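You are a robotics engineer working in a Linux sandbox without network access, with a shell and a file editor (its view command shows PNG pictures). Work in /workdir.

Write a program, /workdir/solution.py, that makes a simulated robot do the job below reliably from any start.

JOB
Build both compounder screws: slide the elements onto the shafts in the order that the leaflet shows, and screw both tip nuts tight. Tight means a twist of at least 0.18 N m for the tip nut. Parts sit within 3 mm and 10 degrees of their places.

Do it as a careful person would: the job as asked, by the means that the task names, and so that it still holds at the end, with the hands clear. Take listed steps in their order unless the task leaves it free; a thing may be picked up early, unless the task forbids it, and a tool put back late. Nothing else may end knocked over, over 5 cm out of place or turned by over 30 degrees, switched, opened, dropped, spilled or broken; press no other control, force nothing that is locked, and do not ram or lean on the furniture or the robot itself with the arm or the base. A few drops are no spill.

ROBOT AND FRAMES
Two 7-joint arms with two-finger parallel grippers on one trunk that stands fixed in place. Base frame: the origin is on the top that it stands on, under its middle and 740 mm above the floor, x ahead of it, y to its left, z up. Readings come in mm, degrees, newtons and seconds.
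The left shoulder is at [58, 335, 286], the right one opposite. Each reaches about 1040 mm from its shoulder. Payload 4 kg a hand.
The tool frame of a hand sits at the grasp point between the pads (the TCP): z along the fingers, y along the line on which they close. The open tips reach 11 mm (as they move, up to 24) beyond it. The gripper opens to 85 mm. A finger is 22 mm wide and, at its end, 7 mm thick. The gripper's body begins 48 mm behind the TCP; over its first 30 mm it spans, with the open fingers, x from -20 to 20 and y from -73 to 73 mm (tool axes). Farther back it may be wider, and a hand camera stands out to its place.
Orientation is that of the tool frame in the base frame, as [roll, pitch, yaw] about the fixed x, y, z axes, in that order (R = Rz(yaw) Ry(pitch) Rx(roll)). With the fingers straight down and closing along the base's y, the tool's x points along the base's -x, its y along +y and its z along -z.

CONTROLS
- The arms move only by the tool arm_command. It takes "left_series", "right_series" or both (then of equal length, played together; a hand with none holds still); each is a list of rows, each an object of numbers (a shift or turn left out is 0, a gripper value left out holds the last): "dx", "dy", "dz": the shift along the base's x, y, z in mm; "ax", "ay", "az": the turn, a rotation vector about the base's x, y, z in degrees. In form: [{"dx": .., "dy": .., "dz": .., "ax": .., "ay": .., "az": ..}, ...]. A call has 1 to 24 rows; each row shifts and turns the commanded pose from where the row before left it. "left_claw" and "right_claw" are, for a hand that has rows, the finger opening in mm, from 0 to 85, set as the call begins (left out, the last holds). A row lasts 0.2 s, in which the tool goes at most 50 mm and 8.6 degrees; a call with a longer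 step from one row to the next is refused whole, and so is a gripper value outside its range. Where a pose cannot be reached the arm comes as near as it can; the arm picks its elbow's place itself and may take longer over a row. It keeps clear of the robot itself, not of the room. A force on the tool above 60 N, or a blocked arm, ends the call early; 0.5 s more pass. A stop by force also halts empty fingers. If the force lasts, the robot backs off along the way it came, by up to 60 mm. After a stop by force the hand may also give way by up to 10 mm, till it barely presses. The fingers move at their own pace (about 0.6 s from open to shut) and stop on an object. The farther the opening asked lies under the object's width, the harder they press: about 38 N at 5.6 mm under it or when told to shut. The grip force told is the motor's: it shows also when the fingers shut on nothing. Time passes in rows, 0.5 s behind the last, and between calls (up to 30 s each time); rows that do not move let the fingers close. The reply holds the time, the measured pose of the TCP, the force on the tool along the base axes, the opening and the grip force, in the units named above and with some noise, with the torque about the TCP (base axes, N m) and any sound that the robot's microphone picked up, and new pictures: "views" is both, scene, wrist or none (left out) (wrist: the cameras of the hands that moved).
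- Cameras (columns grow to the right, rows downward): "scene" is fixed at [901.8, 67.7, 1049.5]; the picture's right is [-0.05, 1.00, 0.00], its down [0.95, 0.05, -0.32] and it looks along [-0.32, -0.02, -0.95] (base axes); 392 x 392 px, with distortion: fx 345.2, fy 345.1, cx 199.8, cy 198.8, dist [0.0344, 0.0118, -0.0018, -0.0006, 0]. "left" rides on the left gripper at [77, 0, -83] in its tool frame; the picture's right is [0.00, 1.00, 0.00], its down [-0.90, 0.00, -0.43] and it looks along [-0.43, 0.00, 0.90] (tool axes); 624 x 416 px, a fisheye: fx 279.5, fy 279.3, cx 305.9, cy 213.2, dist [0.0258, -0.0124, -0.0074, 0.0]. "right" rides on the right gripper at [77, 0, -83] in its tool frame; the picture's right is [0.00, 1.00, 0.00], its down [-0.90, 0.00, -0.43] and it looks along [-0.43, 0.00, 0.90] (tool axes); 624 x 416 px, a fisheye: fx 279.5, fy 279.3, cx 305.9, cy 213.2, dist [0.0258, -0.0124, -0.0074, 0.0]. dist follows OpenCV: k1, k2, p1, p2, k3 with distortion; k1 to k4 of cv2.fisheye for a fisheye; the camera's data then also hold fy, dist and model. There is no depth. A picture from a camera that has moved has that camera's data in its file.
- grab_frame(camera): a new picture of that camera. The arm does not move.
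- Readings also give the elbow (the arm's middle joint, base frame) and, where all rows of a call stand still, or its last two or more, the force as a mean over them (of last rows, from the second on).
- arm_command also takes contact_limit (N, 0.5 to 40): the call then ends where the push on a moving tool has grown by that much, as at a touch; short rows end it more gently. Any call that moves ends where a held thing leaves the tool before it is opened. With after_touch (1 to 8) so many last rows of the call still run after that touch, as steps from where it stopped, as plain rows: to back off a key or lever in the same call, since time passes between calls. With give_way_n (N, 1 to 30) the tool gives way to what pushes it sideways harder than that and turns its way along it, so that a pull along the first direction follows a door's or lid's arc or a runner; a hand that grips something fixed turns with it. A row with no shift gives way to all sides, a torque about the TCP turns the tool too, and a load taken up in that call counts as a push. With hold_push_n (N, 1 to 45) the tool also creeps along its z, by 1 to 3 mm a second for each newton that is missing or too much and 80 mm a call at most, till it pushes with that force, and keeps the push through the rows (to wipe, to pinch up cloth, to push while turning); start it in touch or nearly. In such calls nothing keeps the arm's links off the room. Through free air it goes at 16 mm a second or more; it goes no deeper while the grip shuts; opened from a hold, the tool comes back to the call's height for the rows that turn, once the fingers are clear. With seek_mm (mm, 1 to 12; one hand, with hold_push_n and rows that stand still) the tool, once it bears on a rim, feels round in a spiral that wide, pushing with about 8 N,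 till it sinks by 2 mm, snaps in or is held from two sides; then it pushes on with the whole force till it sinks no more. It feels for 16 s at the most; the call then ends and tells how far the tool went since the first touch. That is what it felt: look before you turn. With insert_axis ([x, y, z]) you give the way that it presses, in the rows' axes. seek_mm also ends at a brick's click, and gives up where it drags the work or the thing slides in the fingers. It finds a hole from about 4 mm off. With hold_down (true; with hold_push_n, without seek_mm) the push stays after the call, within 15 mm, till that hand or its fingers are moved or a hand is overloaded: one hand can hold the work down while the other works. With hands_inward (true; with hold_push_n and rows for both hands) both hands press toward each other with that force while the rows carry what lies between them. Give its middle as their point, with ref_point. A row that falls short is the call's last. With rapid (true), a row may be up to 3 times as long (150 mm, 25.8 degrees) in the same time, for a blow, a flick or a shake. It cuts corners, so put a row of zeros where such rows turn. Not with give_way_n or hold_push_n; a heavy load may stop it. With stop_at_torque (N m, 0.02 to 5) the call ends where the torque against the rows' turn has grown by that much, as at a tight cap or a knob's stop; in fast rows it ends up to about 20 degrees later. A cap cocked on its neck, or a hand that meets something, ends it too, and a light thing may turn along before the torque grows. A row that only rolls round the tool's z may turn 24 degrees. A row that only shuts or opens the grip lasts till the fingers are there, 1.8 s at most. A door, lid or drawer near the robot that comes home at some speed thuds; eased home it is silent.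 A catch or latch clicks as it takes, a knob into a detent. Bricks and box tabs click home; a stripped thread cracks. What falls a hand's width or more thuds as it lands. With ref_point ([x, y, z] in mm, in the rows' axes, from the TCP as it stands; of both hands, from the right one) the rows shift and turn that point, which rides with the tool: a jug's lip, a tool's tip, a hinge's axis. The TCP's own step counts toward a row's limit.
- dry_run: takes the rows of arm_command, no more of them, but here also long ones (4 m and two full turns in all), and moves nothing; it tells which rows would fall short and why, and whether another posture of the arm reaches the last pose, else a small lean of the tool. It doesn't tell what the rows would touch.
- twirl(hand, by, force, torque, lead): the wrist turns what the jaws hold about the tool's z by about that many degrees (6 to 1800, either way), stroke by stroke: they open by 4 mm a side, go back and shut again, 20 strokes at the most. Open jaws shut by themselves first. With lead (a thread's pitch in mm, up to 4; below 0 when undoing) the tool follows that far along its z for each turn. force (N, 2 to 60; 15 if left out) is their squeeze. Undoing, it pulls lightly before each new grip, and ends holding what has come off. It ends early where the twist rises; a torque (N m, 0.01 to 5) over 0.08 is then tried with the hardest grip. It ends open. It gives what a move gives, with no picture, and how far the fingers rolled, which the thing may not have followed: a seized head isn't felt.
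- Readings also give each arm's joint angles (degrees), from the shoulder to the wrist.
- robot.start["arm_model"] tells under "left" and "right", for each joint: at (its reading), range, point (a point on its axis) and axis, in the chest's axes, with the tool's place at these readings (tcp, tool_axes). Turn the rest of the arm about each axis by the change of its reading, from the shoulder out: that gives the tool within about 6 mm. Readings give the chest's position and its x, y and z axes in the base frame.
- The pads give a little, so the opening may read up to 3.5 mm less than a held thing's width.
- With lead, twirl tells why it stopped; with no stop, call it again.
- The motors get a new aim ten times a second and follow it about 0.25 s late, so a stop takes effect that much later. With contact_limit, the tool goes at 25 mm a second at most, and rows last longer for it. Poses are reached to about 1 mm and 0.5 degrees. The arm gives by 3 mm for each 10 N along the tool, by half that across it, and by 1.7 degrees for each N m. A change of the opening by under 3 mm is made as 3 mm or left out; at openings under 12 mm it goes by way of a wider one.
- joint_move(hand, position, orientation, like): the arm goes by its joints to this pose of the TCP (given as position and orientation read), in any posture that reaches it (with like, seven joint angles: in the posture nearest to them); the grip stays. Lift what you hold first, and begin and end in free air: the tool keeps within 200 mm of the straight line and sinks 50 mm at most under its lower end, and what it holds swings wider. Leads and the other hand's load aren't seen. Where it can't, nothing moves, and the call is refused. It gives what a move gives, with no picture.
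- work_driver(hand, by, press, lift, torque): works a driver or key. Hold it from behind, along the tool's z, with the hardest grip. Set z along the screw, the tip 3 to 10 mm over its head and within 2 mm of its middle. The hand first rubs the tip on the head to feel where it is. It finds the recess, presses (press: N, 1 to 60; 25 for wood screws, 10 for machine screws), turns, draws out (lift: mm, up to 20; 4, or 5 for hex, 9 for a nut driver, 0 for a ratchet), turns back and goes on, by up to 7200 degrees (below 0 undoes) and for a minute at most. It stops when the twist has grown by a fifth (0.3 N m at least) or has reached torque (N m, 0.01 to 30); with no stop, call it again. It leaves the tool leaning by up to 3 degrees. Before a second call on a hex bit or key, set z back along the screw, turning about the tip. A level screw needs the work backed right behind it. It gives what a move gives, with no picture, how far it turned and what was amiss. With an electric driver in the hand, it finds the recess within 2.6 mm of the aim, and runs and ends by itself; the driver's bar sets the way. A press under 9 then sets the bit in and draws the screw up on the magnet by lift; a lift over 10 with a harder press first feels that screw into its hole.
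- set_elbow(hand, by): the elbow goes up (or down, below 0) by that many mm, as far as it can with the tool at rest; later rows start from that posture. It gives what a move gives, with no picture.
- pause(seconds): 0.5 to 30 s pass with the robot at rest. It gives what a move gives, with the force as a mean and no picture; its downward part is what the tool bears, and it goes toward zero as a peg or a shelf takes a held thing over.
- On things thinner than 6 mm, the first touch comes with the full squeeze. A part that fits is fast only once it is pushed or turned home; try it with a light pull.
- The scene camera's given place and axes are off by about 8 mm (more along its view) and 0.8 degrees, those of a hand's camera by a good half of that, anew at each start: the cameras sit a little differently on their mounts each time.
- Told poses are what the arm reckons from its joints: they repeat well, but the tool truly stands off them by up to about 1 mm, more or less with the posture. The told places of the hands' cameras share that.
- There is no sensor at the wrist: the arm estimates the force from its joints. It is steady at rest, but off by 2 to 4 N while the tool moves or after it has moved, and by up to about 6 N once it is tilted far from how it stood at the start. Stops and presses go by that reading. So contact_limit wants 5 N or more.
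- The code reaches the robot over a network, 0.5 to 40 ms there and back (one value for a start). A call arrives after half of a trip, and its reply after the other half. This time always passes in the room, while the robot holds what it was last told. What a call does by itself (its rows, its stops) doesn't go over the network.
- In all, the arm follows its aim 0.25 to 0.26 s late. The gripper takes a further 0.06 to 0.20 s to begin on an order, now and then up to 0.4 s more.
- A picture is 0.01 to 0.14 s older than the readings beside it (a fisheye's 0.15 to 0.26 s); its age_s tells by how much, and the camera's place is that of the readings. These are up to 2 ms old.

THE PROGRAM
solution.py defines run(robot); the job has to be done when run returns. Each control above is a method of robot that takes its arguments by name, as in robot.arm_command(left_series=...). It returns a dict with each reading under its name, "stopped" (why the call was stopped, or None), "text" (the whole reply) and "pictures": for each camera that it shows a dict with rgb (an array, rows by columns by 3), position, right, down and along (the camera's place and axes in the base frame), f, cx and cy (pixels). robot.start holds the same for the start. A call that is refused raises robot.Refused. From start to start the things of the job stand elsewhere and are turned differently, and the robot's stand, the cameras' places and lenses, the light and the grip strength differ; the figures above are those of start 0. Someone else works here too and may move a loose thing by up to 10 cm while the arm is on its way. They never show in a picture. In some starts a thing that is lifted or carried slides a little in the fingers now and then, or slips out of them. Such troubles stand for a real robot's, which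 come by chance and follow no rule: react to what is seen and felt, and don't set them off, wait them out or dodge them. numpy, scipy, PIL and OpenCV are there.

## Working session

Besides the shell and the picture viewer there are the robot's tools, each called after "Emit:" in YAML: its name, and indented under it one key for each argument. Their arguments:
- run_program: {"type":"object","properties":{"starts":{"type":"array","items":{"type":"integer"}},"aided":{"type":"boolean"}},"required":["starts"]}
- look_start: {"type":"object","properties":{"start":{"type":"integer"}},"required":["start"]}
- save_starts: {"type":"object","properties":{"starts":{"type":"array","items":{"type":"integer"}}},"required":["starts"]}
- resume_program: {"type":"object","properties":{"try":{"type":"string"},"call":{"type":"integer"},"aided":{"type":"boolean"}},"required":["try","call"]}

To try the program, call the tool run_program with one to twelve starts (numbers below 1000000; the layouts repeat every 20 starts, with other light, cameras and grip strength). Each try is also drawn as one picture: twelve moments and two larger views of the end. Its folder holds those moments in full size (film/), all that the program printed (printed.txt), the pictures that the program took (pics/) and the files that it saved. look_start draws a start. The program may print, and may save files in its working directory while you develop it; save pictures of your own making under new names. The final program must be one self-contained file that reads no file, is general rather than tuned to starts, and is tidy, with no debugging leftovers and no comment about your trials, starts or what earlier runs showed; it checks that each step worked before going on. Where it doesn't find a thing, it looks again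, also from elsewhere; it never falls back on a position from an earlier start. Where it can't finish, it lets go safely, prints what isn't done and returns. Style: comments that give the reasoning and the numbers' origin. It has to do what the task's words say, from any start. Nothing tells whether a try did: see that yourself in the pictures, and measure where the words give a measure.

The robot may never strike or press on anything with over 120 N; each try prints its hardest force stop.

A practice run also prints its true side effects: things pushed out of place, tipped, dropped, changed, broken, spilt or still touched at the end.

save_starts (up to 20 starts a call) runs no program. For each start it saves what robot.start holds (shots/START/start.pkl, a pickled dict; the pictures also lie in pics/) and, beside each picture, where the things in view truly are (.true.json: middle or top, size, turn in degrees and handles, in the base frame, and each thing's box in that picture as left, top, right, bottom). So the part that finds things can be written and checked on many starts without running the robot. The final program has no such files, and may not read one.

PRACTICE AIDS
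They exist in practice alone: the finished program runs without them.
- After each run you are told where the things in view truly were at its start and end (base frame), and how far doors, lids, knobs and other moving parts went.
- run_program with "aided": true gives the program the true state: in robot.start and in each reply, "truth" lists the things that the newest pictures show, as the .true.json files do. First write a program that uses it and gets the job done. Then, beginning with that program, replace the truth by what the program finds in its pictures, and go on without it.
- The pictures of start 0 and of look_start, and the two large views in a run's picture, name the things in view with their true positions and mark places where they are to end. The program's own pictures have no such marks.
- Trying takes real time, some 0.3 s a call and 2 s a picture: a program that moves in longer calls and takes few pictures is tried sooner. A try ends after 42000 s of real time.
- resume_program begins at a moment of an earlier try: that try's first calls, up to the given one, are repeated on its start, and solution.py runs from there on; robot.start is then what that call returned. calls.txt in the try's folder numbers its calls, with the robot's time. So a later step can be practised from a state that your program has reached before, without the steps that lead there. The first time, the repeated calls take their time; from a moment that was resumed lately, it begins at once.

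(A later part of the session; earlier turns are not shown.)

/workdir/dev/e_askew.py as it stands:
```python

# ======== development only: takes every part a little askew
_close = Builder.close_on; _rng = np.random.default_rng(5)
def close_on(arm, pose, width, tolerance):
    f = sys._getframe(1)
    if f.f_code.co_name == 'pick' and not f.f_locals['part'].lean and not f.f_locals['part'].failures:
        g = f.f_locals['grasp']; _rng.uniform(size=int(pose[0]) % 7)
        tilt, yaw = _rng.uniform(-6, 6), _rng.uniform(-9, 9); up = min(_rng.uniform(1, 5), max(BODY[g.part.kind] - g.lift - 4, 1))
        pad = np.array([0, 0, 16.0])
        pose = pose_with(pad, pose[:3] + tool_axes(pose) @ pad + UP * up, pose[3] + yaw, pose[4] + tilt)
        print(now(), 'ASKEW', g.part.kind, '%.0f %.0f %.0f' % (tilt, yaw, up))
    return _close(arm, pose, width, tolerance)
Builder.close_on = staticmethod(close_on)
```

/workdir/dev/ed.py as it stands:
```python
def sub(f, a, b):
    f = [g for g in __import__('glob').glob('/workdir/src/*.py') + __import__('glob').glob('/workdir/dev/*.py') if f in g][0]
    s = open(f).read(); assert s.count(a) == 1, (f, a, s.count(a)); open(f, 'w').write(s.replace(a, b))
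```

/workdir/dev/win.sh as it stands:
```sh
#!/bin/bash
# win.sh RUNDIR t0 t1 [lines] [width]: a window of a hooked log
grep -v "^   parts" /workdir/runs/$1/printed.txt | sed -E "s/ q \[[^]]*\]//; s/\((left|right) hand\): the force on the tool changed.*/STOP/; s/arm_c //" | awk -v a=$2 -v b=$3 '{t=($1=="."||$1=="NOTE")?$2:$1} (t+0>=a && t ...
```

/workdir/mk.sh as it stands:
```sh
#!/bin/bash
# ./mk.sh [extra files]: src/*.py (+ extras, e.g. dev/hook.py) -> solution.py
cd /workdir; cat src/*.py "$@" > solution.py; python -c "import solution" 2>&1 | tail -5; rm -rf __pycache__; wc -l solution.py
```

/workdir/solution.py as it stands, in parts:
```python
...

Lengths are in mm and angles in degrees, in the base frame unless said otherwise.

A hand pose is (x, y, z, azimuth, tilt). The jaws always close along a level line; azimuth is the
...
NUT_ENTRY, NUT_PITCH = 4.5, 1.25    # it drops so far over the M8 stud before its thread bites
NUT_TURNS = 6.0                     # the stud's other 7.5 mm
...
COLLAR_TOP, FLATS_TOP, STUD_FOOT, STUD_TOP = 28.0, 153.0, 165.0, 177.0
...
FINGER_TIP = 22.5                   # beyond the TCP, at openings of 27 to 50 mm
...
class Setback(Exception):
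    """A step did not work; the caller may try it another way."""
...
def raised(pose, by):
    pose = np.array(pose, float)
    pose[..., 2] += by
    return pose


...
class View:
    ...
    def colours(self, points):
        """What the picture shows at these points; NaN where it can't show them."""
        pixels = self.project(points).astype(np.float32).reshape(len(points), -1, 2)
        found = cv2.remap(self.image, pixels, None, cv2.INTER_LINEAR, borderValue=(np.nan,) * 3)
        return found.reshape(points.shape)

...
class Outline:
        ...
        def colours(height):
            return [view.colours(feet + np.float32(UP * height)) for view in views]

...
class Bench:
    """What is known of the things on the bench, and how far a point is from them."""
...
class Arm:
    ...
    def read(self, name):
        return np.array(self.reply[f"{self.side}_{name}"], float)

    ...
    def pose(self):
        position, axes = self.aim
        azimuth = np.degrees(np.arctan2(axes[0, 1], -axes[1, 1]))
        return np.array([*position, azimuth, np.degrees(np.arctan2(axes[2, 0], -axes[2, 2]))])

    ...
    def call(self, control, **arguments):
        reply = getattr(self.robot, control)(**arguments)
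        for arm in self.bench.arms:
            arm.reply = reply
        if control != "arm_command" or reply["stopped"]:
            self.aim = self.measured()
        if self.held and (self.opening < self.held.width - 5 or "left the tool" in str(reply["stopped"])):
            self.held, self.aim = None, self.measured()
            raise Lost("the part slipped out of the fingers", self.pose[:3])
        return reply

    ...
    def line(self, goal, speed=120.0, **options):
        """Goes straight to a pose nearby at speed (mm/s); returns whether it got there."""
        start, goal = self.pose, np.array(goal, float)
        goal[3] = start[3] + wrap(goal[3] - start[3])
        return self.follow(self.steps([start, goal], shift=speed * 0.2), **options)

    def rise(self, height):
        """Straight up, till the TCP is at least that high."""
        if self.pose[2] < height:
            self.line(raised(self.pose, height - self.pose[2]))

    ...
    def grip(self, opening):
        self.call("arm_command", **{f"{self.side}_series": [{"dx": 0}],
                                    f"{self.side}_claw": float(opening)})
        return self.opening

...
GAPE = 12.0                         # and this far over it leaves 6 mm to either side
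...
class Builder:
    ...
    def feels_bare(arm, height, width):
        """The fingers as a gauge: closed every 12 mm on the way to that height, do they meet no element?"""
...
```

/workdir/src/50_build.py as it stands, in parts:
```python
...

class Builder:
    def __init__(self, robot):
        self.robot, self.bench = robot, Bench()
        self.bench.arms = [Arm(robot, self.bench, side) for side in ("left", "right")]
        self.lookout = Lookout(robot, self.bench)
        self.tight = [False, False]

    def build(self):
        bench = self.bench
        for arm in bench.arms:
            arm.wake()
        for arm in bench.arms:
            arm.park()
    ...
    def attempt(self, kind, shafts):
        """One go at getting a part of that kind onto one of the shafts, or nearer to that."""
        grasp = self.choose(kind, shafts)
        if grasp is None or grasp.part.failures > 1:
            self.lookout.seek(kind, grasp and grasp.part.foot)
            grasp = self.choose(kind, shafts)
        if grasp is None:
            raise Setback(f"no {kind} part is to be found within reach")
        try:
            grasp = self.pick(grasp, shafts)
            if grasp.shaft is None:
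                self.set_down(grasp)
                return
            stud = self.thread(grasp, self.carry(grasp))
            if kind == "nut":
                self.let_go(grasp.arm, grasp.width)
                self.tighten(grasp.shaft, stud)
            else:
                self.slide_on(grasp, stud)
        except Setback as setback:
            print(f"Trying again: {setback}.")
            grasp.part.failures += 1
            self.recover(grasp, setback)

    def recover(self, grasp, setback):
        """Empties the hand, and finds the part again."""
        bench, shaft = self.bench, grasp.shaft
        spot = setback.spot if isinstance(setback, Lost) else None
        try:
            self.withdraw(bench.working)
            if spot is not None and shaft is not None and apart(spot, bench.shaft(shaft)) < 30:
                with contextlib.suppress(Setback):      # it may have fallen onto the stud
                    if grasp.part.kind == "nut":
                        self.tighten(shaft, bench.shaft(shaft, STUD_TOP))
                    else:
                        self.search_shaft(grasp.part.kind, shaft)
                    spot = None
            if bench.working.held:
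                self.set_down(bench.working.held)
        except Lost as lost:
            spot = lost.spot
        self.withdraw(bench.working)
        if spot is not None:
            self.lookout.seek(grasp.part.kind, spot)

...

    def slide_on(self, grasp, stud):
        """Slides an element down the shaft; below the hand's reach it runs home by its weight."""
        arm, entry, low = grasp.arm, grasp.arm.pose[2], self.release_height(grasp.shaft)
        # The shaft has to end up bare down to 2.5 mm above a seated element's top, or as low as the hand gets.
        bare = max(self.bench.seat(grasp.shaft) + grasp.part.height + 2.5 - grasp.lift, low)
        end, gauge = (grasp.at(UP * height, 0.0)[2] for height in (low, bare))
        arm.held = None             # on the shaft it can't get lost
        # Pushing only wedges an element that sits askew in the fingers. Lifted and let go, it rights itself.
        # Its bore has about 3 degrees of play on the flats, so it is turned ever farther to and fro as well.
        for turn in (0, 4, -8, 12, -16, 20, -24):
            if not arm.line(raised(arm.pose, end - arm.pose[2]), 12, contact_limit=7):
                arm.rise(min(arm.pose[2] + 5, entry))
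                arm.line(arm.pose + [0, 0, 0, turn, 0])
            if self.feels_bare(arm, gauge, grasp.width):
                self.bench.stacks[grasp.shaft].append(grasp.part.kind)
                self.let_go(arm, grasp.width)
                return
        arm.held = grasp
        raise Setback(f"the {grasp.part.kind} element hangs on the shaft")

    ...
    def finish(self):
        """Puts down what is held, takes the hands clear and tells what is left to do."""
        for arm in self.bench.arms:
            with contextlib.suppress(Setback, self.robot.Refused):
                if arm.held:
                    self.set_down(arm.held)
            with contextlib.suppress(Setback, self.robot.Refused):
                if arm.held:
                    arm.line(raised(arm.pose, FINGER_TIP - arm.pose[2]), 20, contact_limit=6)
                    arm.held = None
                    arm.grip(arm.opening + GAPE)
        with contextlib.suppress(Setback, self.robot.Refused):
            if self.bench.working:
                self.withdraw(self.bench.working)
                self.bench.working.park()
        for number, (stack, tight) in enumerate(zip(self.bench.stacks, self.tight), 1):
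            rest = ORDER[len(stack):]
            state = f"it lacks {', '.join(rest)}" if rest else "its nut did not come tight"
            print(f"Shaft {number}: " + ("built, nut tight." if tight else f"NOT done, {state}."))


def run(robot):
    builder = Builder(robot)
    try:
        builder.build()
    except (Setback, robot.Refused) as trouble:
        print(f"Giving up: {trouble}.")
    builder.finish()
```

Emit:
run_program:
  starts: [1201,1269,1290,1353]
  aided: true

```text
start 1201: the program ran to its end; ended at 1408 s after 646 calls; force stops 0; side effects: none; picture: runs/028_start1201/film.png
truly, at the start (base frame, mm): screw shaft stand middle [592.0, -17.0, 88.0], turned 142.0 degrees; long conveying element middle [193.0, -135.0, 19.0], turned 70.0 degrees; long conveying element middle [602.0, 138.0, 15.0], turned 105.0 degrees; short conveying element middle [323.0, -179.0, 13.0], turned -44.0 degrees; short conveying element middle [137.0, -83.0, 9.0], turned -64.0 degrees; kneading block middle [286.0, -126.0, 17.0], turned -61.0 degrees; kneading block middle [601.0, 376.0, 13.0], turned -120.0 degrees; long conveying element middle [296.0, -49.0, 19.0], turned -47.0 degrees; long conveying element middle [661.0, 336.0, 19.0], turned 45.0 degrees; toothed mixing element middle [763.0, 210.0, 12.0], turned 95.0 degrees; toothed mixing element middle [841.0, 298.0, 12.0], turned -61.0 degrees; short conveying element middle [569.0, 282.0, 13.0], turned -76.0 degrees; short conveying element middle [332.0, -93.0, 13.0], turned -132.0 degrees; tip nut middle [718.0, 319.0, 18.0], turned -36.0 degrees; tip nut middle [441.0, -198.0, 14.0], turned 28.0 degrees; first element tray middle [283.0, -148.0, 6.0], turned 45.0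 degrees
truly, at the end (base frame, mm): screw shaft stand middle [592.0, -17.0, 88.0], turned 142.0 degrees; long conveying element middle [632.0, -48.0, 116.0], turned 139.0 degrees; long conveying element middle [553.0, 13.0, 43.0], turned -41.0 degrees; short conveying element middle [553.0, 13.0, 67.0], turned 145.0 degrees; short conveying element middle [553.0, 14.0, 156.0], turned 141.0 degrees; kneading block middle [553.0, 14.0, 88.0], turned -39.0 degrees; kneading block middle [632.0, -48.0, 88.0], turned 141.0 degrees; long conveying element middle [632.0, -48.0, 43.0], turned 143.0 degrees; long conveying element middle [553.0, 14.0, 116.0], turned -40.0 degrees; toothed mixing element middle [632.0, -48.0, 139.0], turned 138.0 degrees; toothed mixing element middle [553.0, 13.0, 139.0], turned 139.0 degrees; short conveying element middle [632.0, -48.0, 156.0], turned 142.0 degrees; short conveying element middle [632.0, -48.0, 67.0], turned 139.0 degrees; tip nut middle [632.0, -48.0, 178.0], turned 162.0 degrees; tip nut middle [553.0, 13.0, 178.0], turned 178.0 degrees; compounder screw leaflet middle [317.0, 288.0, 133.0], turned 40.0 degrees
truly, parts that move: near end flap turns from 0 (shut) to 170 (open) degrees: 150 at the start, 150 to 150 on the way, 150 at the end

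start 1269: the program ran to its end; ended at 1431 s after 687 calls; force stops 0; side effects: none; picture: runs/028_start1269/film.png
truly, at the start (base frame, mm): screw shaft stand middle [430.0, 102.0, 88.0], turned 48.0 degrees; long conveying element middle [171.0, -107.0, 19.0], turned -84.0 degrees; long conveying element middle [585.0, 146.0, 15.0], turned -29.0 degrees; short conveying element middle [281.0, -254.0, 13.0], turned 161.0 degrees; short conveying element middle [127.0, -153.0, 13.0], turned 158.0 degrees; kneading block middle [287.0, -34.0, 17.0], turned -130.0 degrees; kneading block middle [758.0, 522.0, 13.0], turned -23.0 degrees; long conveying element middle [286.0, -131.0, 19.0], turned 27.0 degrees; long conveying element middle [767.0, 216.0, 19.0], turned 1.0 degrees; toothed mixing element middle [751.0, 304.0, 12.0], turned 172.0 degrees; toothed mixing element middle [817.0, 334.0, 12.0], turned 29.0 degrees; short conveying element middle [697.0, 189.0, 13.0], turned 172.0 degrees; short conveying element middle [401.0, -128.0, 13.0], turned 39.0 degrees; tip nut middle [694.0, 366.0, 18.0], turned -51.0 degrees; tip nut middle [297.0, -334.0, 14.0], turned -127.0 degrees; compounder screw leaflet middle [332.0, 306.0, 133.0], turned 56.0 degrees
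truly, at the end (base frame, mm): screw shaft stand middle [430.0, 102.0, 88.0], turned 48.0 degrees; long conveying element middle [397.0, 65.0, 116.0], turned 47.0 degrees; long conveying element middle [463.0, 140.0, 43.0], turned 51.0 degrees; short conveying element middle [397.0, 65.0, 156.0], turned 44.0 degrees; short conveying element middle [464.0, 139.0, 156.0], turned 50.0 degrees; kneading block middle [397.0, 65.0, 88.0], turned -130.0 degrees; kneading block middle [463.0, 139.0, 88.0], turned -128.0 degrees; long conveying element middle [397.0, 65.0, 43.0], turned -133.0 degrees; long conveying element middle [463.0, 139.0, 116.0], turned -135.0 degrees; toothed mixing element middle [463.0, 139.0, 139.0], turned 45.0 degrees; toothed mixing element middle [397.0, 65.0, 139.0], turned -131.0 degrees; short conveying element middle [463.0, 139.0, 67.0], turned 50.0 degrees; short conveying element middle [397.0, 65.0, 67.0], turned 50.0 degrees; tip nut middle [463.0, 139.0, 178.0], turned 125.0 degrees; tip nut middle [397.0, 65.0, 178.0], turned 6.0 degrees; compounder screw leaflet middle [332.0, 306.0, 133.0], turned 56.0 degrees

start 1290: the program ran to its end; ended at 1136 s after 462 calls; force stops 0; side effects: none; picture: runs/028_start1290/film.png
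truly, at the start (base frame, mm): screw shaft stand middle [419.0, 110.0, 88.0], turned 51.0 degrees; long conveying element middle [305.0, -162.0, 19.0], turned 127.0 degrees; long conveying element middle [611.0, 305.0, 19.0], turned -122.0 degrees; short conveying element middle [364.0, -207.0, 13.0], turned 7.0 degrees; short conveying element middle [310.0, -327.0, 9.0], turned 70.0 degrees; kneading block middle [332.0, -78.0, 17.0], turned -97.0 degrees; kneading block middle [652.0, 431.0, 13.0], turned -125.0 degrees; long conveying element middle [264.0, -34.0, 19.0], turned -75.0 degrees; long conveying element middle [694.0, 365.0, 19.0], turned 26.0 degrees; toothed mixing element middle [776.0, 209.0, 12.0], turned -169.0 degrees; toothed mixing element middle [911.0, 269.0, 8.0], turned 147.0 degrees; short conveying element middle [679.0, 280.0, 13.0], turned 139.0 degrees; short conveying element middle [379.0, -124.0, 13.0], turned 60.0 degrees; tip nut middle [742.0, 323.0, 18.0], turned 104.0 degrees; tip nut middle [470.0, -172.0, 14.0], turned -91.0 degrees; second element tray middle [714.0, 283.0, 6.0], turned 45.0 degrees
truly, at the end (base frame, mm): screw shaft stand middle [419.0, 110.0, 88.0], turned 51.0 degrees; long conveying element middle [388.0, 72.0, 116.0], turned 51.0 degrees; long conveying element middle [451.0, 149.0, 43.0], turned 48.0 degrees; short conveying element middle [451.0, 149.0, 156.0], turned 50.0 degrees; short conveying element middle [388.0, 72.0, 156.0], turned -133.0 degrees; kneading block middle [388.0, 72.0, 88.0], turned -127.0 degrees; kneading block middle [451.0, 149.0, 88.0], turned 49.0 degrees; long conveying element middle [388.0, 72.0, 43.0], turned 53.0 degrees; long conveying element middle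 [451.0, 149.0, 116.0], turned -127.0 degrees; toothed mixing element middle [388.0, 72.0, 139.0], turned 53.0 degrees; toothed mixing element middle [451.0, 149.0, 139.0], turned 49.0 degrees; short conveying element middle [451.0, 149.0, 67.0], turned 47.0 degrees; short conveying element middle [388.0, 72.0, 67.0], turned -128.0 degrees; tip nut middle [451.0, 149.0, 178.0], turned -11.0 degrees; tip nut middle [388.0, 72.0, 178.0], turned -9.0 degrees

start 1353: the program ran to its end; ended at 1365 s after 641 calls; force stops 0; side effects: none; picture: runs/028_start1353/film.png
truly, at the start (base frame, mm): screw shaft stand middle [432.0, -28.0, 88.0], turned 103.0 degrees; long conveying element middle [500.0, -213.0, 19.0], turned -134.0 degrees; long conveying element middle [536.0, 105.0, 15.0], turned -107.0 degrees; short conveying element middle [419.0, -220.0, 13.0], turned 18.0 degrees; short conveying element middle [654.0, -328.0, 9.0], turned -40.0 degrees; kneading block middle [491.0, -291.0, 17.0], turned 14.0 degrees; kneading block middle [501.0, 405.0, 17.0], turned 60.0 degrees; long conveying element middle [438.0, -374.0, 19.0], turned 140.0 degrees; long conveying element middle [548.0, 302.0, 19.0], turned -153.0 degrees; toothed mixing element middle [441.0, 378.0, 12.0], turned 60.0 degrees; toothed mixing element middle [571.0, 408.0, 12.0], turned -28.0 degrees; short conveying element middle [465.0, 141.0, 9.0], turned 23.0 degrees; short conveying element middle [567.0, -251.0, 13.0], turned 161.0 degrees; tip nut middle [605.0, 327.0, 18.0], turned 180.0 degrees; tip nut middle [558.0, -409.0, 18.0], turned 147.0 degrees; second element tray middle [505.0, 305.0, 6.0], turned 90.0 degrees
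truly, at the end (base frame, mm): screw shaft stand middle [432.0, -28.0, 88.0], turned 103.0 degrees; long conveying element middle [443.0, -77.0, 43.0], turned -76.0 degrees; long conveying element middle [420.0, 20.0, 43.0], turned -80.0 degrees; short conveying element middle [443.0, -77.0, 67.0], turned -74.0 degrees; short conveying element middle [420.0, 20.0, 156.0], turned 104.0 degrees; kneading block middle [443.0, -77.0, 88.0], turned 102.0 degrees; kneading block middle [420.0, 20.0, 88.0], turned -73.0 degrees; long conveying element middle [443.0, -77.0, 116.0], turned 103.0 degrees; long conveying element middle [420.0, 20.0, 116.0], turned 103.0 degrees; toothed mixing element middle [420.0, 20.0, 139.0], turned 101.0 degrees; toothed mixing element middle [443.0, -77.0, 139.0], turned -76.0 degrees; short conveying element middle [420.0, 20.0, 67.0], turned -74.0 degrees; short conveying element middle [443.0, -77.0, 156.0], turned -78.0 degrees; tip nut middle [420.0, 20.0, 178.0], turned -5.0 degrees; tip nut middle [443.0, -77.0, 178.0], turned 129.0 degrees; near end flap middle [450.0, -735.0, 1.0], turned to 150.0 degrees (shut 0.0, open 170.0)
truly, parts that move: near end flap turns from 0 (shut) to 170 (open) degrees: 150 at the start, 150 to 150 on the way, 150 at the end
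```

```bash
cd /workdir && sed -i "s/and dots > 2:/and dots > (2 if w[1] == 'thread' else 7):/" dev/brief.py; python dev/brief.py 028
```

```text
1201 c608 e29 slip185@129 seek201lo slide_on340x18 slip372@198 slide_on391x9 slip451@106 insp seek512kn seek555kn set_ pick568!moved seek592kn slide_on815x8 slide_on870x8 thread937x3 slip1152@90 seek1166nu || 900 900 321* 2* | 880 900 369* 11* |
1269 c662 e15 slide_on279x17 slide_on381!Setback('the kneading element hangs on the shaft') slide_on381x14 set_ slide_on507!Setback('the kneading element hangs on the shaft') slide_on507x14 set_ insp seek571kn slide_on674x8 slip748@194 slide_on816x8 thread890x3 slide_on938x15 thread967x3 thread1208x3 || 870 900 371* 1* | 900 840 397* 40 2* |
1290 c438 e14 slide_on391x9 slide_on457x9 slip610@196 slide_on612x8 thread918x5 || 900 850 407* 40 2* | 860 900 399* 17* |
1353 c616 e16 slide_on200x15 slide_on459x13 slip474@92 seek491lo thread572x15 slip593@208 slip613@209 slide_on623!Setback('the long element hangs on the shaft') slide_on623x16 set_ pick642!moved seek657lo thread918x3 || 900 750 502* 2* | 900 900 351* 1* |
```

```bash
cd /workdir; f() { bash dev/win.sh "$@" | sed -E 's/^ +\. ([0-9]+) . \[[^,]*, [^,]*, ([0-9.]+)\] F \[[^]]*\] w ([0-9.]+) */\1:\2w\3 /; s/\(<[^>]*>//' | tr '\n' ' ' | cut -c1-1100; echo; echo; }; f 028_start1269 305 382 60 80; f 028_start1269 205 280 60 80;  f 028_start1353 525 624 70 80; f 028_start1201 350 392 60 80; f 028_start1201 265 341 60 80
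```

```text
308:194.5w34.7  308 thread  [462.9, 313:137.5w34.7  315:137.5w47.7  318 slide_on  [462. 318 choose (kneading (0 1)) -> <l kneading[286.2, -34.1, 4.0, 48.2]/0.54/0 az238 322 check (kneading[286.2, -34.1, 4.0, 49.5]/0.54/0 (v) (12 12 0 90)) -> None 324 check (kneading[286.3, -34.1, 4.0, 49.8]/0.54/0 (v v) (1.50 1.50 0 5)) -> No 324 ASKEW kneading -6 4 1 327:31.2w47.7  329 pick  (0 1) 337 carry ) ->  342:194.3w34.4  342 thread  [39 344:183.6w34.4 7 STOP 347:188.4w47.7  349:188.4w34.1 3 STOP 352:193.3w47.7  355:192.8w34.1 3 STOP 358:194.6w47.7  361:194.4w34.4 3 STOP 363:194.5w47.7  366:194.4w34.4 3 STOP 369:194.3w47.1  371:194.3w34.4 3 STOP 374:194.5w46.8  377:194.5w34.7 3 STOP 380:194.4w47.1  381 slide_on  [ Trying again: the kneading element hangs on the shaft. 


205 slide_on  [3 205 choose (short (0 1)) -> <r short[400.6, -127.9, 4.0, 38.7]/0.44/0 az69 t0 l4 209 check (short[400.5, -127.8, 4.0, 39.6]/0.44/0 (v) (12 12 0 90)) -> None 212 check (short[400.6, -127.8, 4.0, 39.1]/0.44/0 (v v) (1.50 1.50 0 5)) -> None 212 ASKEW short 4 -2 3 213:32.8w46.8  216 pick  (0 1)) ->  218 carry ) -> [396. 223:194.4w34.7  223 thread  [396.8,  225:184.7w34.7 7 STOP 229:184.6w47.7  232:184.6w34.7 5 STOP 235:190.0w47.7  238:190.0w34.7 4 STOP 241:193.7w46.8  244:193.8w34.4 4 STOP 247:193.9w47.7  250:193.9w34.7 3 STOP 253:193.8w47.7  256:193.7w34.1 3 STOP 260:193.7w46.8  263:182.6w46.8  266:169.6w46.8  269:157.9w47.7  272:145.9w47.7  275:136.5w47.7  279 slide_on  [396.8 279 choose (short (1)) -> <l short[695.8, 188.6, 4.0, 171.5]/0.49/0 az332 t0 l4  


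527:208.4w34.4 8 STOP 530:208.1w34.4 8 STOP 534:208.0w34.4 7 STOP 537:208.2w34.4 8 STOP 541:208.1w34.4 7 STOP 544:207.8w34.4 8 STOP 548:207.7w34.4 7 STOP 551:207.9w34.4 7 STOP 554:208.2w34.4 8 STOP 558:208.3w34.4 7 STOP 561:207.9w34.4 8 STOP 565:208.0w34.4 7 STOP 568:207.6w34.4 9 STOP 572:206.4w34.4 9 STOP 572 thread  [419.7, 574:193.1w34.4 8 STOP 577:198.3w47.2  580:197.6w34.4 4 STOP 583:202.2w46.8  586:202.4w35.2 3 STOP 589:206.7w47.2  591:206.8w33.6 3 STOP     NOTE 593 l [418.0, 19.6, 208.4] F [0.5, 0.8, 1.0] w 28.0  2 (left hand): the 595:208.3w47.2  599:195.9w47.6  601:195.6w34.8 3 STOP 605:200.8w47.2  608:200.7w34.4 3 STOP 611:205.9w46.8      NOTE 613 l [418.8, 18.3, 209.0] F [-0.7, 0.6, -0.1] w 28.4  1 (left hand): t 615:193.9w46.8  618:194.3w34.8 3 STOP 622:198.9w47.2  623 slide_on  [417. Trying again: the long element hangs on the shaft. 


350 pick  (1)) -> <l 354 carry ) -> [631. 359:195.3w34.4  359 thread  [631.9,  361:187.8w34.4 7 STOP 364:192.7w47.2  367:192.7w34.4 4 STOP 370:195.3w47.2      NOTE 372 l [631.1, -45.5, 198.1] F [-2.0, -0.3, 0.0] w 27.2  1 (left hand):  374:183.1w47.2  377:182.4w34.4 4 STOP 380:188.4w47.2  386:137.8w27.2  388:137.7w47.2  391 slide_on  [631.9 391 choose (kneading (0 1)) -> <l kneading[285.5, -126.8, 4.0, 120.0]/0.49/0 az4 


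266 pick  (0 1)) - 275 carry ) -> [55 280:194.1w34.0  280 thread  [553.5 282:183.6w34.0 8 STOP 285:188.5w47.2  288:188.1w34.0 3 STOP 292:193.8w47.2  294:192.5w34.0 4 STOP 298:194.4w47.2  302:181.7w47.2  305:180.4w34.4 4 STOP 309:185.9w47.2  312:185.7w34.4 4 STOP 315:190.6w47.2  318:190.6w35.2 4 STOP 321:194.1w46.8  324:181.6w46.8  328:169.9w46.8  331:157.3w46.8  334:145.9w46.8  337:136.8w46.8  340 slide_on  [553 340 choose (short (1)) -> <l short[332.2, -94.3, 4.0, 49.4]/0.41/0 az49 t10 l4 s 
```

```bash
cd /workdir && python - <<'EOF'
import sys; sys.path.insert(0, '/workdir/dev')
from ed import sub
sub('50_build', '''            if not arm.line(raised(arm.pose, end - arm.pose[2]), 12, contact_limit=7):
                arm.rise(min(arm.pose[2] + 5, entry))
                arm.line(arm.pose + [0, 0, 0, turn, 0])
            if self.feels_bare(arm, gauge, grasp.width):
''', '''            stuck = not arm.line(arm.at_height(end), 12, contact_limit=7)
            reached = arm.pose[2]
            if stuck:
                arm.rise(min(reached + 5, entry))
                arm.line(arm.pose + [0, 0, 0, turn, 0])
            if self.feels_bare(arm, reached, gauge, grasp.width):
''')
sub('50_build', '''    def feels_bare(arm, height, width):
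        """The fingers as a gauge: closed every 12 mm on the way to that height, do they meet no element?"""
        for level in (*np.arange(arm.pose[2], height + 3, -12), height):
            arm.grip(width + GAPE)
            free = arm.line(raised(arm.pose, level - arm.pose[2]), 25, contact_limit=8)
''', '''    def feels_bare(arm, first, last, width):
        """The fingers as a gauge: closed every 12 mm from one height down to another, do they meet no element?"""
        for height in (*np.arange(first, last + 3, -12), last):
            arm.grip(width + GAPE)
            free = arm.line(arm.at_height(height), 25, contact_limit=8)
''')
sub('50_build', 'arm.line(raised(arm.pose, FINGER_TIP - arm.pose[2]), 20', 'arm.line(arm.at_height(FINGER_TIP), 20')
sub('50_build', 'arm.line(raised(arm.pose, height - NUT_PITCH * min(turns, NUT_TURNS) - arm.pose[2]))', 'arm.line(arm.at_height(height - NUT_PITCH * min(turns, NUT_TURNS)))')
sub('30_arm', 'self.line(raised(self.pose, height - self.pose[2]))', 'self.line(self.at_height(height))')
sub('30_arm', '''    @property
    def opening(self):''', '''    def at_height(self, height):
        return raised(self.pose, height - self.pose[2])

    @property
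    def opening(self):''')
sub('00_head', 'COLLAR_TOP, FLATS_TOP, STUD_FOOT, STUD_TOP = 28.0, 153.0, 165.0, 177.0', 'COLLAR_TOP, STUD_FOOT, STUD_TOP = 28.0, 165.0, 177.0')
EOF
cat > dev/lint.py <<'EOF'
import ast, re, collections
s = open('/workdir/solution.py').read(); t = ast.parse(s)
for i, l in enumerate(s.split('\n'), 1):
    if len(l) > 120 or l != l.rstrip(): print('long', i, len(l))
words = collections.Counter(re.findall(r'\w+', s))
for n in ast.walk(t):
    if isinstance(n, (ast.FunctionDef, ast.ClassDef)) and words[n.name] < 2 and not n.name.startswith('__') and n.name != 'run': print('unused', n.name)
    if isinstance(n, ast.FunctionDef):
        st = {x.id for x in ast.walk(n) if isinstance(x, ast.Name) and isinstance(x.ctx, ast.Store)} | {a.arg for a in n.args.args}
        ld = {x.id for x in ast.walk(n) if isinstance(x, ast.Name) and isinstance(x.ctx, ast.Load)}
        if st - ld - {'_', 'self', 'cls'}: print('unused local', n.name, st - ld - {'_', 'self', 'cls'})
for n in t.body:
    if isinstance(n, ast.Assign):
        for x in ast.walk(n.targets[0]):
            if isinstance(x, ast.Name) and words[x.id] < 2: print('unused', x.id)
attrs = collections.Counter(x.attr for x in ast.walk(t) if isinstance(x, ast.Attribute) and isinstance(x.ctx, ast.Load))
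for x in ast.walk(t):
    if isinstance(x, ast.Attribute) and isinstance(x.ctx, ast.Store) and not attrs[x.attr]: print('unused attr', x.attr)
import builtins
defined = set(dir(builtins)) | {x.id for x in ast.walk(t) if isinstance(x, ast.Name) and isinstance(x.ctx, ast.Store)} | {x.arg for x in ast.walk(t) if isinstance(x, ast.arg)} | {x.name for x in ast.walk(t) if isinstance(x, (ast.FunctionDef, ast.ClassDef))} | {x.asname or x.name for x in ast.walk(t) if isinstance(x, ast.alias)}
print('undefined', {x.id for x in ast.walk(t) if isinstance(x, ast.Name)} - defined)
EOF
bash mk.sh && python dev/lint.py; bash mk.sh dev/hook.py dev/e_askew.py
```

```text
1637 solution.py
unused local scan {'score'}
unused local slide_on {'stud'}
undefined {'trouble', 'lost'}
1695 solution.py
```

Emit:
run_program:
  starts: [1201,1269,1353,1311]
  aided: true

```text
start 1201: the program ran to its end; ended at 1396 s after 600 calls; force stops 0; side effects: none; picture: runs/029_start1201/film.png
truly, at the start (base frame, mm): screw shaft stand middle [592.0, -17.0, 88.0], turned 142.0 degrees; long conveying element middle [193.0, -135.0, 19.0], turned 70.0 degrees; long conveying element middle [602.0, 138.0, 15.0], turned 105.0 degrees; short conveying element middle [323.0, -179.0, 13.0], turned -44.0 degrees; short conveying element middle [137.0, -83.0, 9.0], turned -64.0 degrees; kneading block middle [286.0, -126.0, 17.0], turned -61.0 degrees; kneading block middle [601.0, 376.0, 13.0], turned -120.0 degrees; long conveying element middle [296.0, -49.0, 19.0], turned -47.0 degrees; long conveying element middle [661.0, 336.0, 19.0], turned 45.0 degrees; toothed mixing element middle [763.0, 210.0, 12.0], turned 95.0 degrees; toothed mixing element middle [841.0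, 298.0, 12.0], turned -61.0 degrees; short conveying element middle [569.0, 282.0, 13.0], turned -76.0 degrees; short conveying element middle [332.0, -93.0, 13.0], turned -132.0 degrees; tip nut middle [718.0, 319.0, 18.0], turned -36.0 degrees; tip nut middle [441.0, -198.0, 14.0], turned 28.0 degrees; first element tray middle [283.0, -148.0, 6.0], turned 45.0 degrees
truly, at the end (base frame, mm): screw shaft stand middle [592.0, -17.0, 88.0], turned 142.0 degrees; long conveying element middle [553.0, 13.0, 116.0], turned 142.0 degrees; long conveying element middle [553.0, 13.0, 43.0], turned -38.0 degrees; short conveying element middle [632.0, -48.0, 67.0], turned 141.0 degrees; short conveying element middle [632.0, -48.0, 156.0], turned 144.0 degrees; kneading block middle [553.0, 13.0, 88.0], turned 140.0 degrees; kneading block middle [632.0, -48.0, 88.0], turned 144.0 degrees; long conveying element middle [632.0, -48.0, 116.0], turned 140.0 degrees; long conveying element middle [632.0, -48.0, 43.0], turned -42.0 degrees; toothed mixing element middle [632.0, -48.0, 139.0], turned -35.0 degrees; toothed mixing element middle [553.0, 13.0, 139.0], turned 139.0 degrees; short conveying element middle [553.0, 13.0, 156.0], turned 141.0 degrees; short conveying element middle [553.0, 13.0, 67.0], turned -38.0 degrees; tip nut middle [632.0, -48.0, 178.0], turned -28.0 degrees; tip nut middle [553.0, 13.0, 178.0], turned 137.0 degrees; compounder screw leaflet middle [317.0, 288.0, 133.0], turned 40.0 degrees
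truly, parts that move: near end flap turns from 0 (shut) to 170 (open) degrees: 150 at the start, 150 to 150 on the way, 150 at the end

start 1269: the program ran to its end; ended at 1315 s after 578 calls; force stops 0; side effects: none; picture: runs/029_start1269/film.png
truly, at the start (base frame, mm): screw shaft stand middle [430.0, 102.0, 88.0], turned 48.0 degrees; long conveying element middle [171.0, -107.0, 19.0], turned -84.0 degrees; long conveying element middle [585.0, 146.0, 15.0], turned -29.0 degrees; short conveying element middle [281.0, -254.0, 13.0], turned 161.0 degrees; short conveying element middle [127.0, -153.0, 13.0], turned 158.0 degrees; kneading block middle [287.0, -34.0, 17.0], turned -130.0 degrees; kneading block middle [758.0, 522.0, 13.0], turned -23.0 degrees; long conveying element middle [286.0, -131.0, 19.0], turned 27.0 degrees; long conveying element middle [767.0, 216.0, 19.0], turned 1.0 degrees; toothed mixing element middle [751.0, 304.0, 12.0], turned 172.0 degrees; toothed mixing element middle [817.0, 334.0, 12.0], turned 29.0 degrees; short conveying element middle [697.0, 189.0, 13.0], turned 172.0 degrees; short conveying element middle [401.0, -128.0, 13.0], turned 39.0 degrees; tip nut middle [694.0, 366.0, 18.0], turned -51.0 degrees; tip nut middle [297.0, -334.0, 14.0], turned -127.0 degrees; compounder screw leaflet middle [332.0, 306.0, 133.0], turned 56.0 degrees
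truly, at the end (base frame, mm): screw shaft stand middle [430.0, 102.0, 88.0], turned 48.0 degrees; long conveying element middle [397.0, 65.0, 116.0], turned 45.0 degrees; long conveying element middle [464.0, 139.0, 43.0], turned 51.0 degrees; short conveying element middle [397.0, 65.0, 156.0], turned 50.0 degrees; short conveying element middle [464.0, 139.0, 156.0], turned -130.0 degrees; kneading block middle [397.0, 65.0, 88.0], turned 51.0 degrees; kneading block middle [464.0, 139.0, 88.0], turned -135.0 degrees; long conveying element middle [397.0, 65.0, 43.0], turned -136.0 degrees; long conveying element middle [464.0, 139.0, 116.0], turned -134.0 degrees; toothed mixing element middle [464.0, 139.0, 139.0], turned 46.0 degrees; short conveying element middle [464.0, 139.0, 67.0], turned 51.0 degrees; short conveying element middle [397.0, 65.0, 67.0], turned 45.0 degrees; tip nut middle [464.0, 139.0, 178.0], turned 113.0 degrees; tip nut middle [397.0, 65.0, 178.0], turned 16.0 degrees; compounder screw leaflet middle [332.0, 306.0, 133.0], turned 56.0 degrees

start 1353: the program ran to its end; ended at 1280 s after 601 calls; force stops 0; side effects: none; picture: runs/029_start1353/film.png
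truly, at the start (base frame, mm): screw shaft stand middle [432.0, -28.0, 88.0], turned 103.0 degrees; long conveying element middle [500.0, -213.0, 19.0], turned -134.0 degrees; long conveying element middle [536.0, 105.0, 15.0], turned -107.0 degrees; short conveying element middle [419.0, -220.0, 13.0], turned 18.0 degrees; short conveying element middle [654.0, -328.0, 9.0], turned -40.0 degrees; kneading block middle [491.0, -291.0, 17.0], turned 14.0 degrees; kneading block middle [501.0, 405.0, 17.0], turned 60.0 degrees; long conveying element middle [438.0, -374.0, 19.0], turned 140.0 degrees; long conveying element middle [548.0, 302.0, 19.0], turned -153.0 degrees; toothed mixing element middle [441.0, 378.0, 12.0], turned 60.0 degrees; toothed mixing element middle [571.0, 408.0, 12.0], turned -28.0 degrees; short conveying element middle [465.0, 141.0, 9.0], turned 23.0 degrees; short conveying element middle [567.0, -251.0, 13.0], turned 161.0 degrees; tip nut middle [605.0, 327.0, 18.0], turned 180.0 degrees; tip nut middle [558.0, -409.0, 18.0], turned 147.0 degrees; second element tray middle [505.0, 305.0, 6.0], turned 90.0 degrees
truly, at the end (base frame, mm): screw shaft stand middle [432.0, -28.0, 88.0], turned 103.0 degrees; long conveying element middle [443.0, -77.0, 43.0], turned -74.0 degrees; long conveying element middle [420.0, 20.0, 43.0], turned -81.0 degrees; short conveying element middle [443.0, -77.0, 67.0], turned -74.0 degrees; short conveying element middle [443.0, -77.0, 156.0], turned 101.0 degrees; kneading block middle [443.0, -77.0, 88.0], turned 104.0 degrees; kneading block middle [420.0, 20.0, 88.0], turned -74.0 degrees; long conveying element middle [443.0, -77.0, 116.0], turned -76.0 degrees; long conveying element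 middle [420.0, 20.0, 116.0], turned 100.0 degrees; toothed mixing element middle [420.0, 20.0, 139.0], turned -74.0 degrees; toothed mixing element middle [443.0, -77.0, 139.0], turned -76.0 degrees; short conveying element middle [420.0, 20.0, 67.0], turned -79.0 degrees; short conveying element middle [420.0, 20.0, 156.0], turned -77.0 degrees; tip nut middle [420.0, 20.0, 178.0], turned 64.0 degrees; tip nut middle [443.0, -77.0, 178.0], turned -165.0 degrees; near end flap middle [450.0, -735.0, 1.0], turned to 150.0 degrees (shut 0.0, open 170.0)
truly, parts that move: near end flap turns from 0 (shut) to 170 (open) degrees: 150 at the start, 150 to 150 on the way, 150 at the end

start 1311: the program ran to its end; ended at 1192 s after 503 calls; force stops 0; side effects: none; picture: runs/029_start1311/film.png
truly, at the start (base frame, mm): screw shaft stand middle [412.0, 103.0, 88.0], turned 63.0 degrees; long conveying element middle [236.0, -41.0, 19.0], turned 162.0 degrees; long conveying element middle [635.0, 277.0, 19.0], turned -142.0 degrees; short conveying element middle [397.0, -118.0, 13.0], turned 24.0 degrees; short conveying element middle [159.0, -184.0, 13.0], turned 130.0 degrees; kneading block middle [211.0, -100.0, 17.0], turned 119.0 degrees; kneading block middle [663.0, 436.0, 13.0], turned -140.0 degrees; long conveying element middle [345.0, -61.0, 19.0], turned -106.0 degrees; long conveying element middle [726.0, 370.0, 19.0], turned 0.0 degrees; toothed mixing element middle [794.0, 233.0, 12.0], turned 61.0 degrees; toothed mixing element middle [821.0, 344.0, 12.0], turned -80.0 degrees; short conveying element middle [607.0, 111.0, 9.0], turned 58.0 degrees; short conveying element middle [286.0, -115.0, 13.0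], turned 177.0 degrees; tip nut middle [724.0, 122.0, 18.0], turned 73.0 degrees; tip nut middle [272.0, -356.0, 14.0], turned -162.0 degrees; compounder screw leaflet middle [343.0, 332.0, 133.0], turned 41.0 degrees
truly, at the end (base frame, mm): screw shaft stand middle [412.0, 103.0, 88.0], turned 63.0 degrees; long conveying element middle [389.0, 59.0, 43.0], turned -119.0 degrees; long conveying element middle [435.0, 148.0, 116.0], turned 64.0 degrees; short conveying element middle [435.0, 148.0, 67.0], turned 59.0 degrees; short conveying element middle [389.0, 59.0, 156.0], turned -120.0 degrees; kneading block middle [389.0, 59.0, 88.0], turned 65.0 degrees; kneading block middle [435.0, 148.0, 88.0], turned 65.0 degrees; long conveying element middle [435.0, 148.0, 43.0], turned 65.0 degrees; long conveying element middle [389.0, 59.0, 116.0], turned -115.0 degrees; toothed mixing element middle [435.0, 148.0, 139.0], turned -121.0 degrees; toothed mixing element middle [389.0, 59.0, 139.0], turned 61.0 degrees; short conveying element middle [435.0, 148.0, 156.0], turned 64.0 degrees; short conveying element middle [389.0, 59.0, 67.0], turned 65.0 degrees; tip nut middle [435.0, 148.0, 178.0], turned -15.0 degrees; tip nut middle [389.0, 59.0, 178.0], turned 19.0 degrees; compounder screw leaflet middle [343.0, 332.0, 133.0], turned 41.0 degrees
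```

```bash
cd /workdir && python dev/brief.py 029
```

```text
1201 c563 e28 slip136@114 insp seek199lo slip264@92 seek283lo slide_on353x13 pick452!moved seek477kn slide_on603x13 seek690lo set_ slip710@98 seek730lo thread950x3 thread1181x3 || 900 900 322* 2* | 880 900 369* 2* |
1269 c554 e15 pick290!moved seek314kn slide_on383x10 slide_on453!Setback('the kneading element hangs on the shaft') slide_on453x14 set_ slide_on658x14 slip751@76 seek781sh thread866x3 thread1108x3 || 870 900 371* 2* | 900 840 421* 17* |
1311 c474 e19 pick171!moved seek192lo slide_on351x9 thread506x3 thread738x5 thread969x3 || 900 840 436* 2* | 860 900 399* 40 1* |
1353 c580 e12 slide_on218x9 slide_on409x8 slide_on514x12 slip618@193 slide_on622!Setback('the toothed element hangs on the shaft') slide_on622x14 set_ slide_on733!Setback('the short element hangs on the shaft') slide_on733x14 set_ thread830x3 thread1072x3 || 900 750 501* 14* | 900 750 502* 1* |
```

```bash
cd /workdir; python - <<'EOF'
import sys; sys.path.insert(0, '/workdir/dev')
from ed import sub
sub('50_build', 'def slide_on(self, grasp, stud):', 'def slide_on(self, grasp):')
sub('50_build', 'self.slide_on(grasp, stud)', 'self.slide_on(grasp)')
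sub('30_arm', '''        reply = getattr(self.robot, control)(**arguments)
''', '''        try:
            reply = getattr(self.robot, control)(**arguments)
        except self.robot.Refused as refusal:
            raise Setback(f"{control} was refused: {refusal}") from refusal
''')
s = open('/workdir/src/50_build.py').read()
s = s.replace('contextlib.suppress(Setback, self.robot.Refused)', 'contextlib.suppress(Setback)')
s = s.replace('''    except (Setback, robot.Refused) as trouble:
        print(f"Giving up: {trouble}.")
    builder.finish()''', '''    except Setback as setback:
        print(f"Giving up: {setback}.")
    finally:
        builder.finish()''')
s = s.replace('''class Builder:
    def __init__(self, robot):
        self.robot, self.bench = robot, Bench()''', '''class Builder:
    """Does the leaflet's steps one by one, each till it has worked on both shafts."""

    def __init__(self, robot):
        self.bench = Bench()''')
open('/workdir/src/50_build.py', 'w').write(s)
sub('00_head', '''
Lengths are in mm''', '''
The scene camera gives the stand, the leaflet and the trays roughly. Each hand camera is then calibrated
over its tray, and finds the parts by their outlines and colours. One arm works at a time: it looks at a
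part closely, grips it, looks at the stud and lowers the part over it by touch. The fingers then gauge
that an element has gone home; a nut is turned till the twist shows that it is tight. A part that has
been moved or has slipped is sought again, and stood upright if it has tipped over.

Lengths are in mm''')
EOF
grep -n "robot" src/50_build.py; bash mk.sh && python dev/lint.py; grep -niE "trial|debug|earlier run|start [0-9]|TODO" solution.py
```

```text
77:    def __init__(self, robot):
79:        self.bench.arms = [Arm(robot, self.bench, side) for side in ("left", "right")]
80:        self.lookout = Lookout(robot, self.bench)
440:def run(robot):
441:    builder = Builder(robot)
1649 solution.py
unused local scan {'score'}
undefined {'refusal', 'lost'}
```

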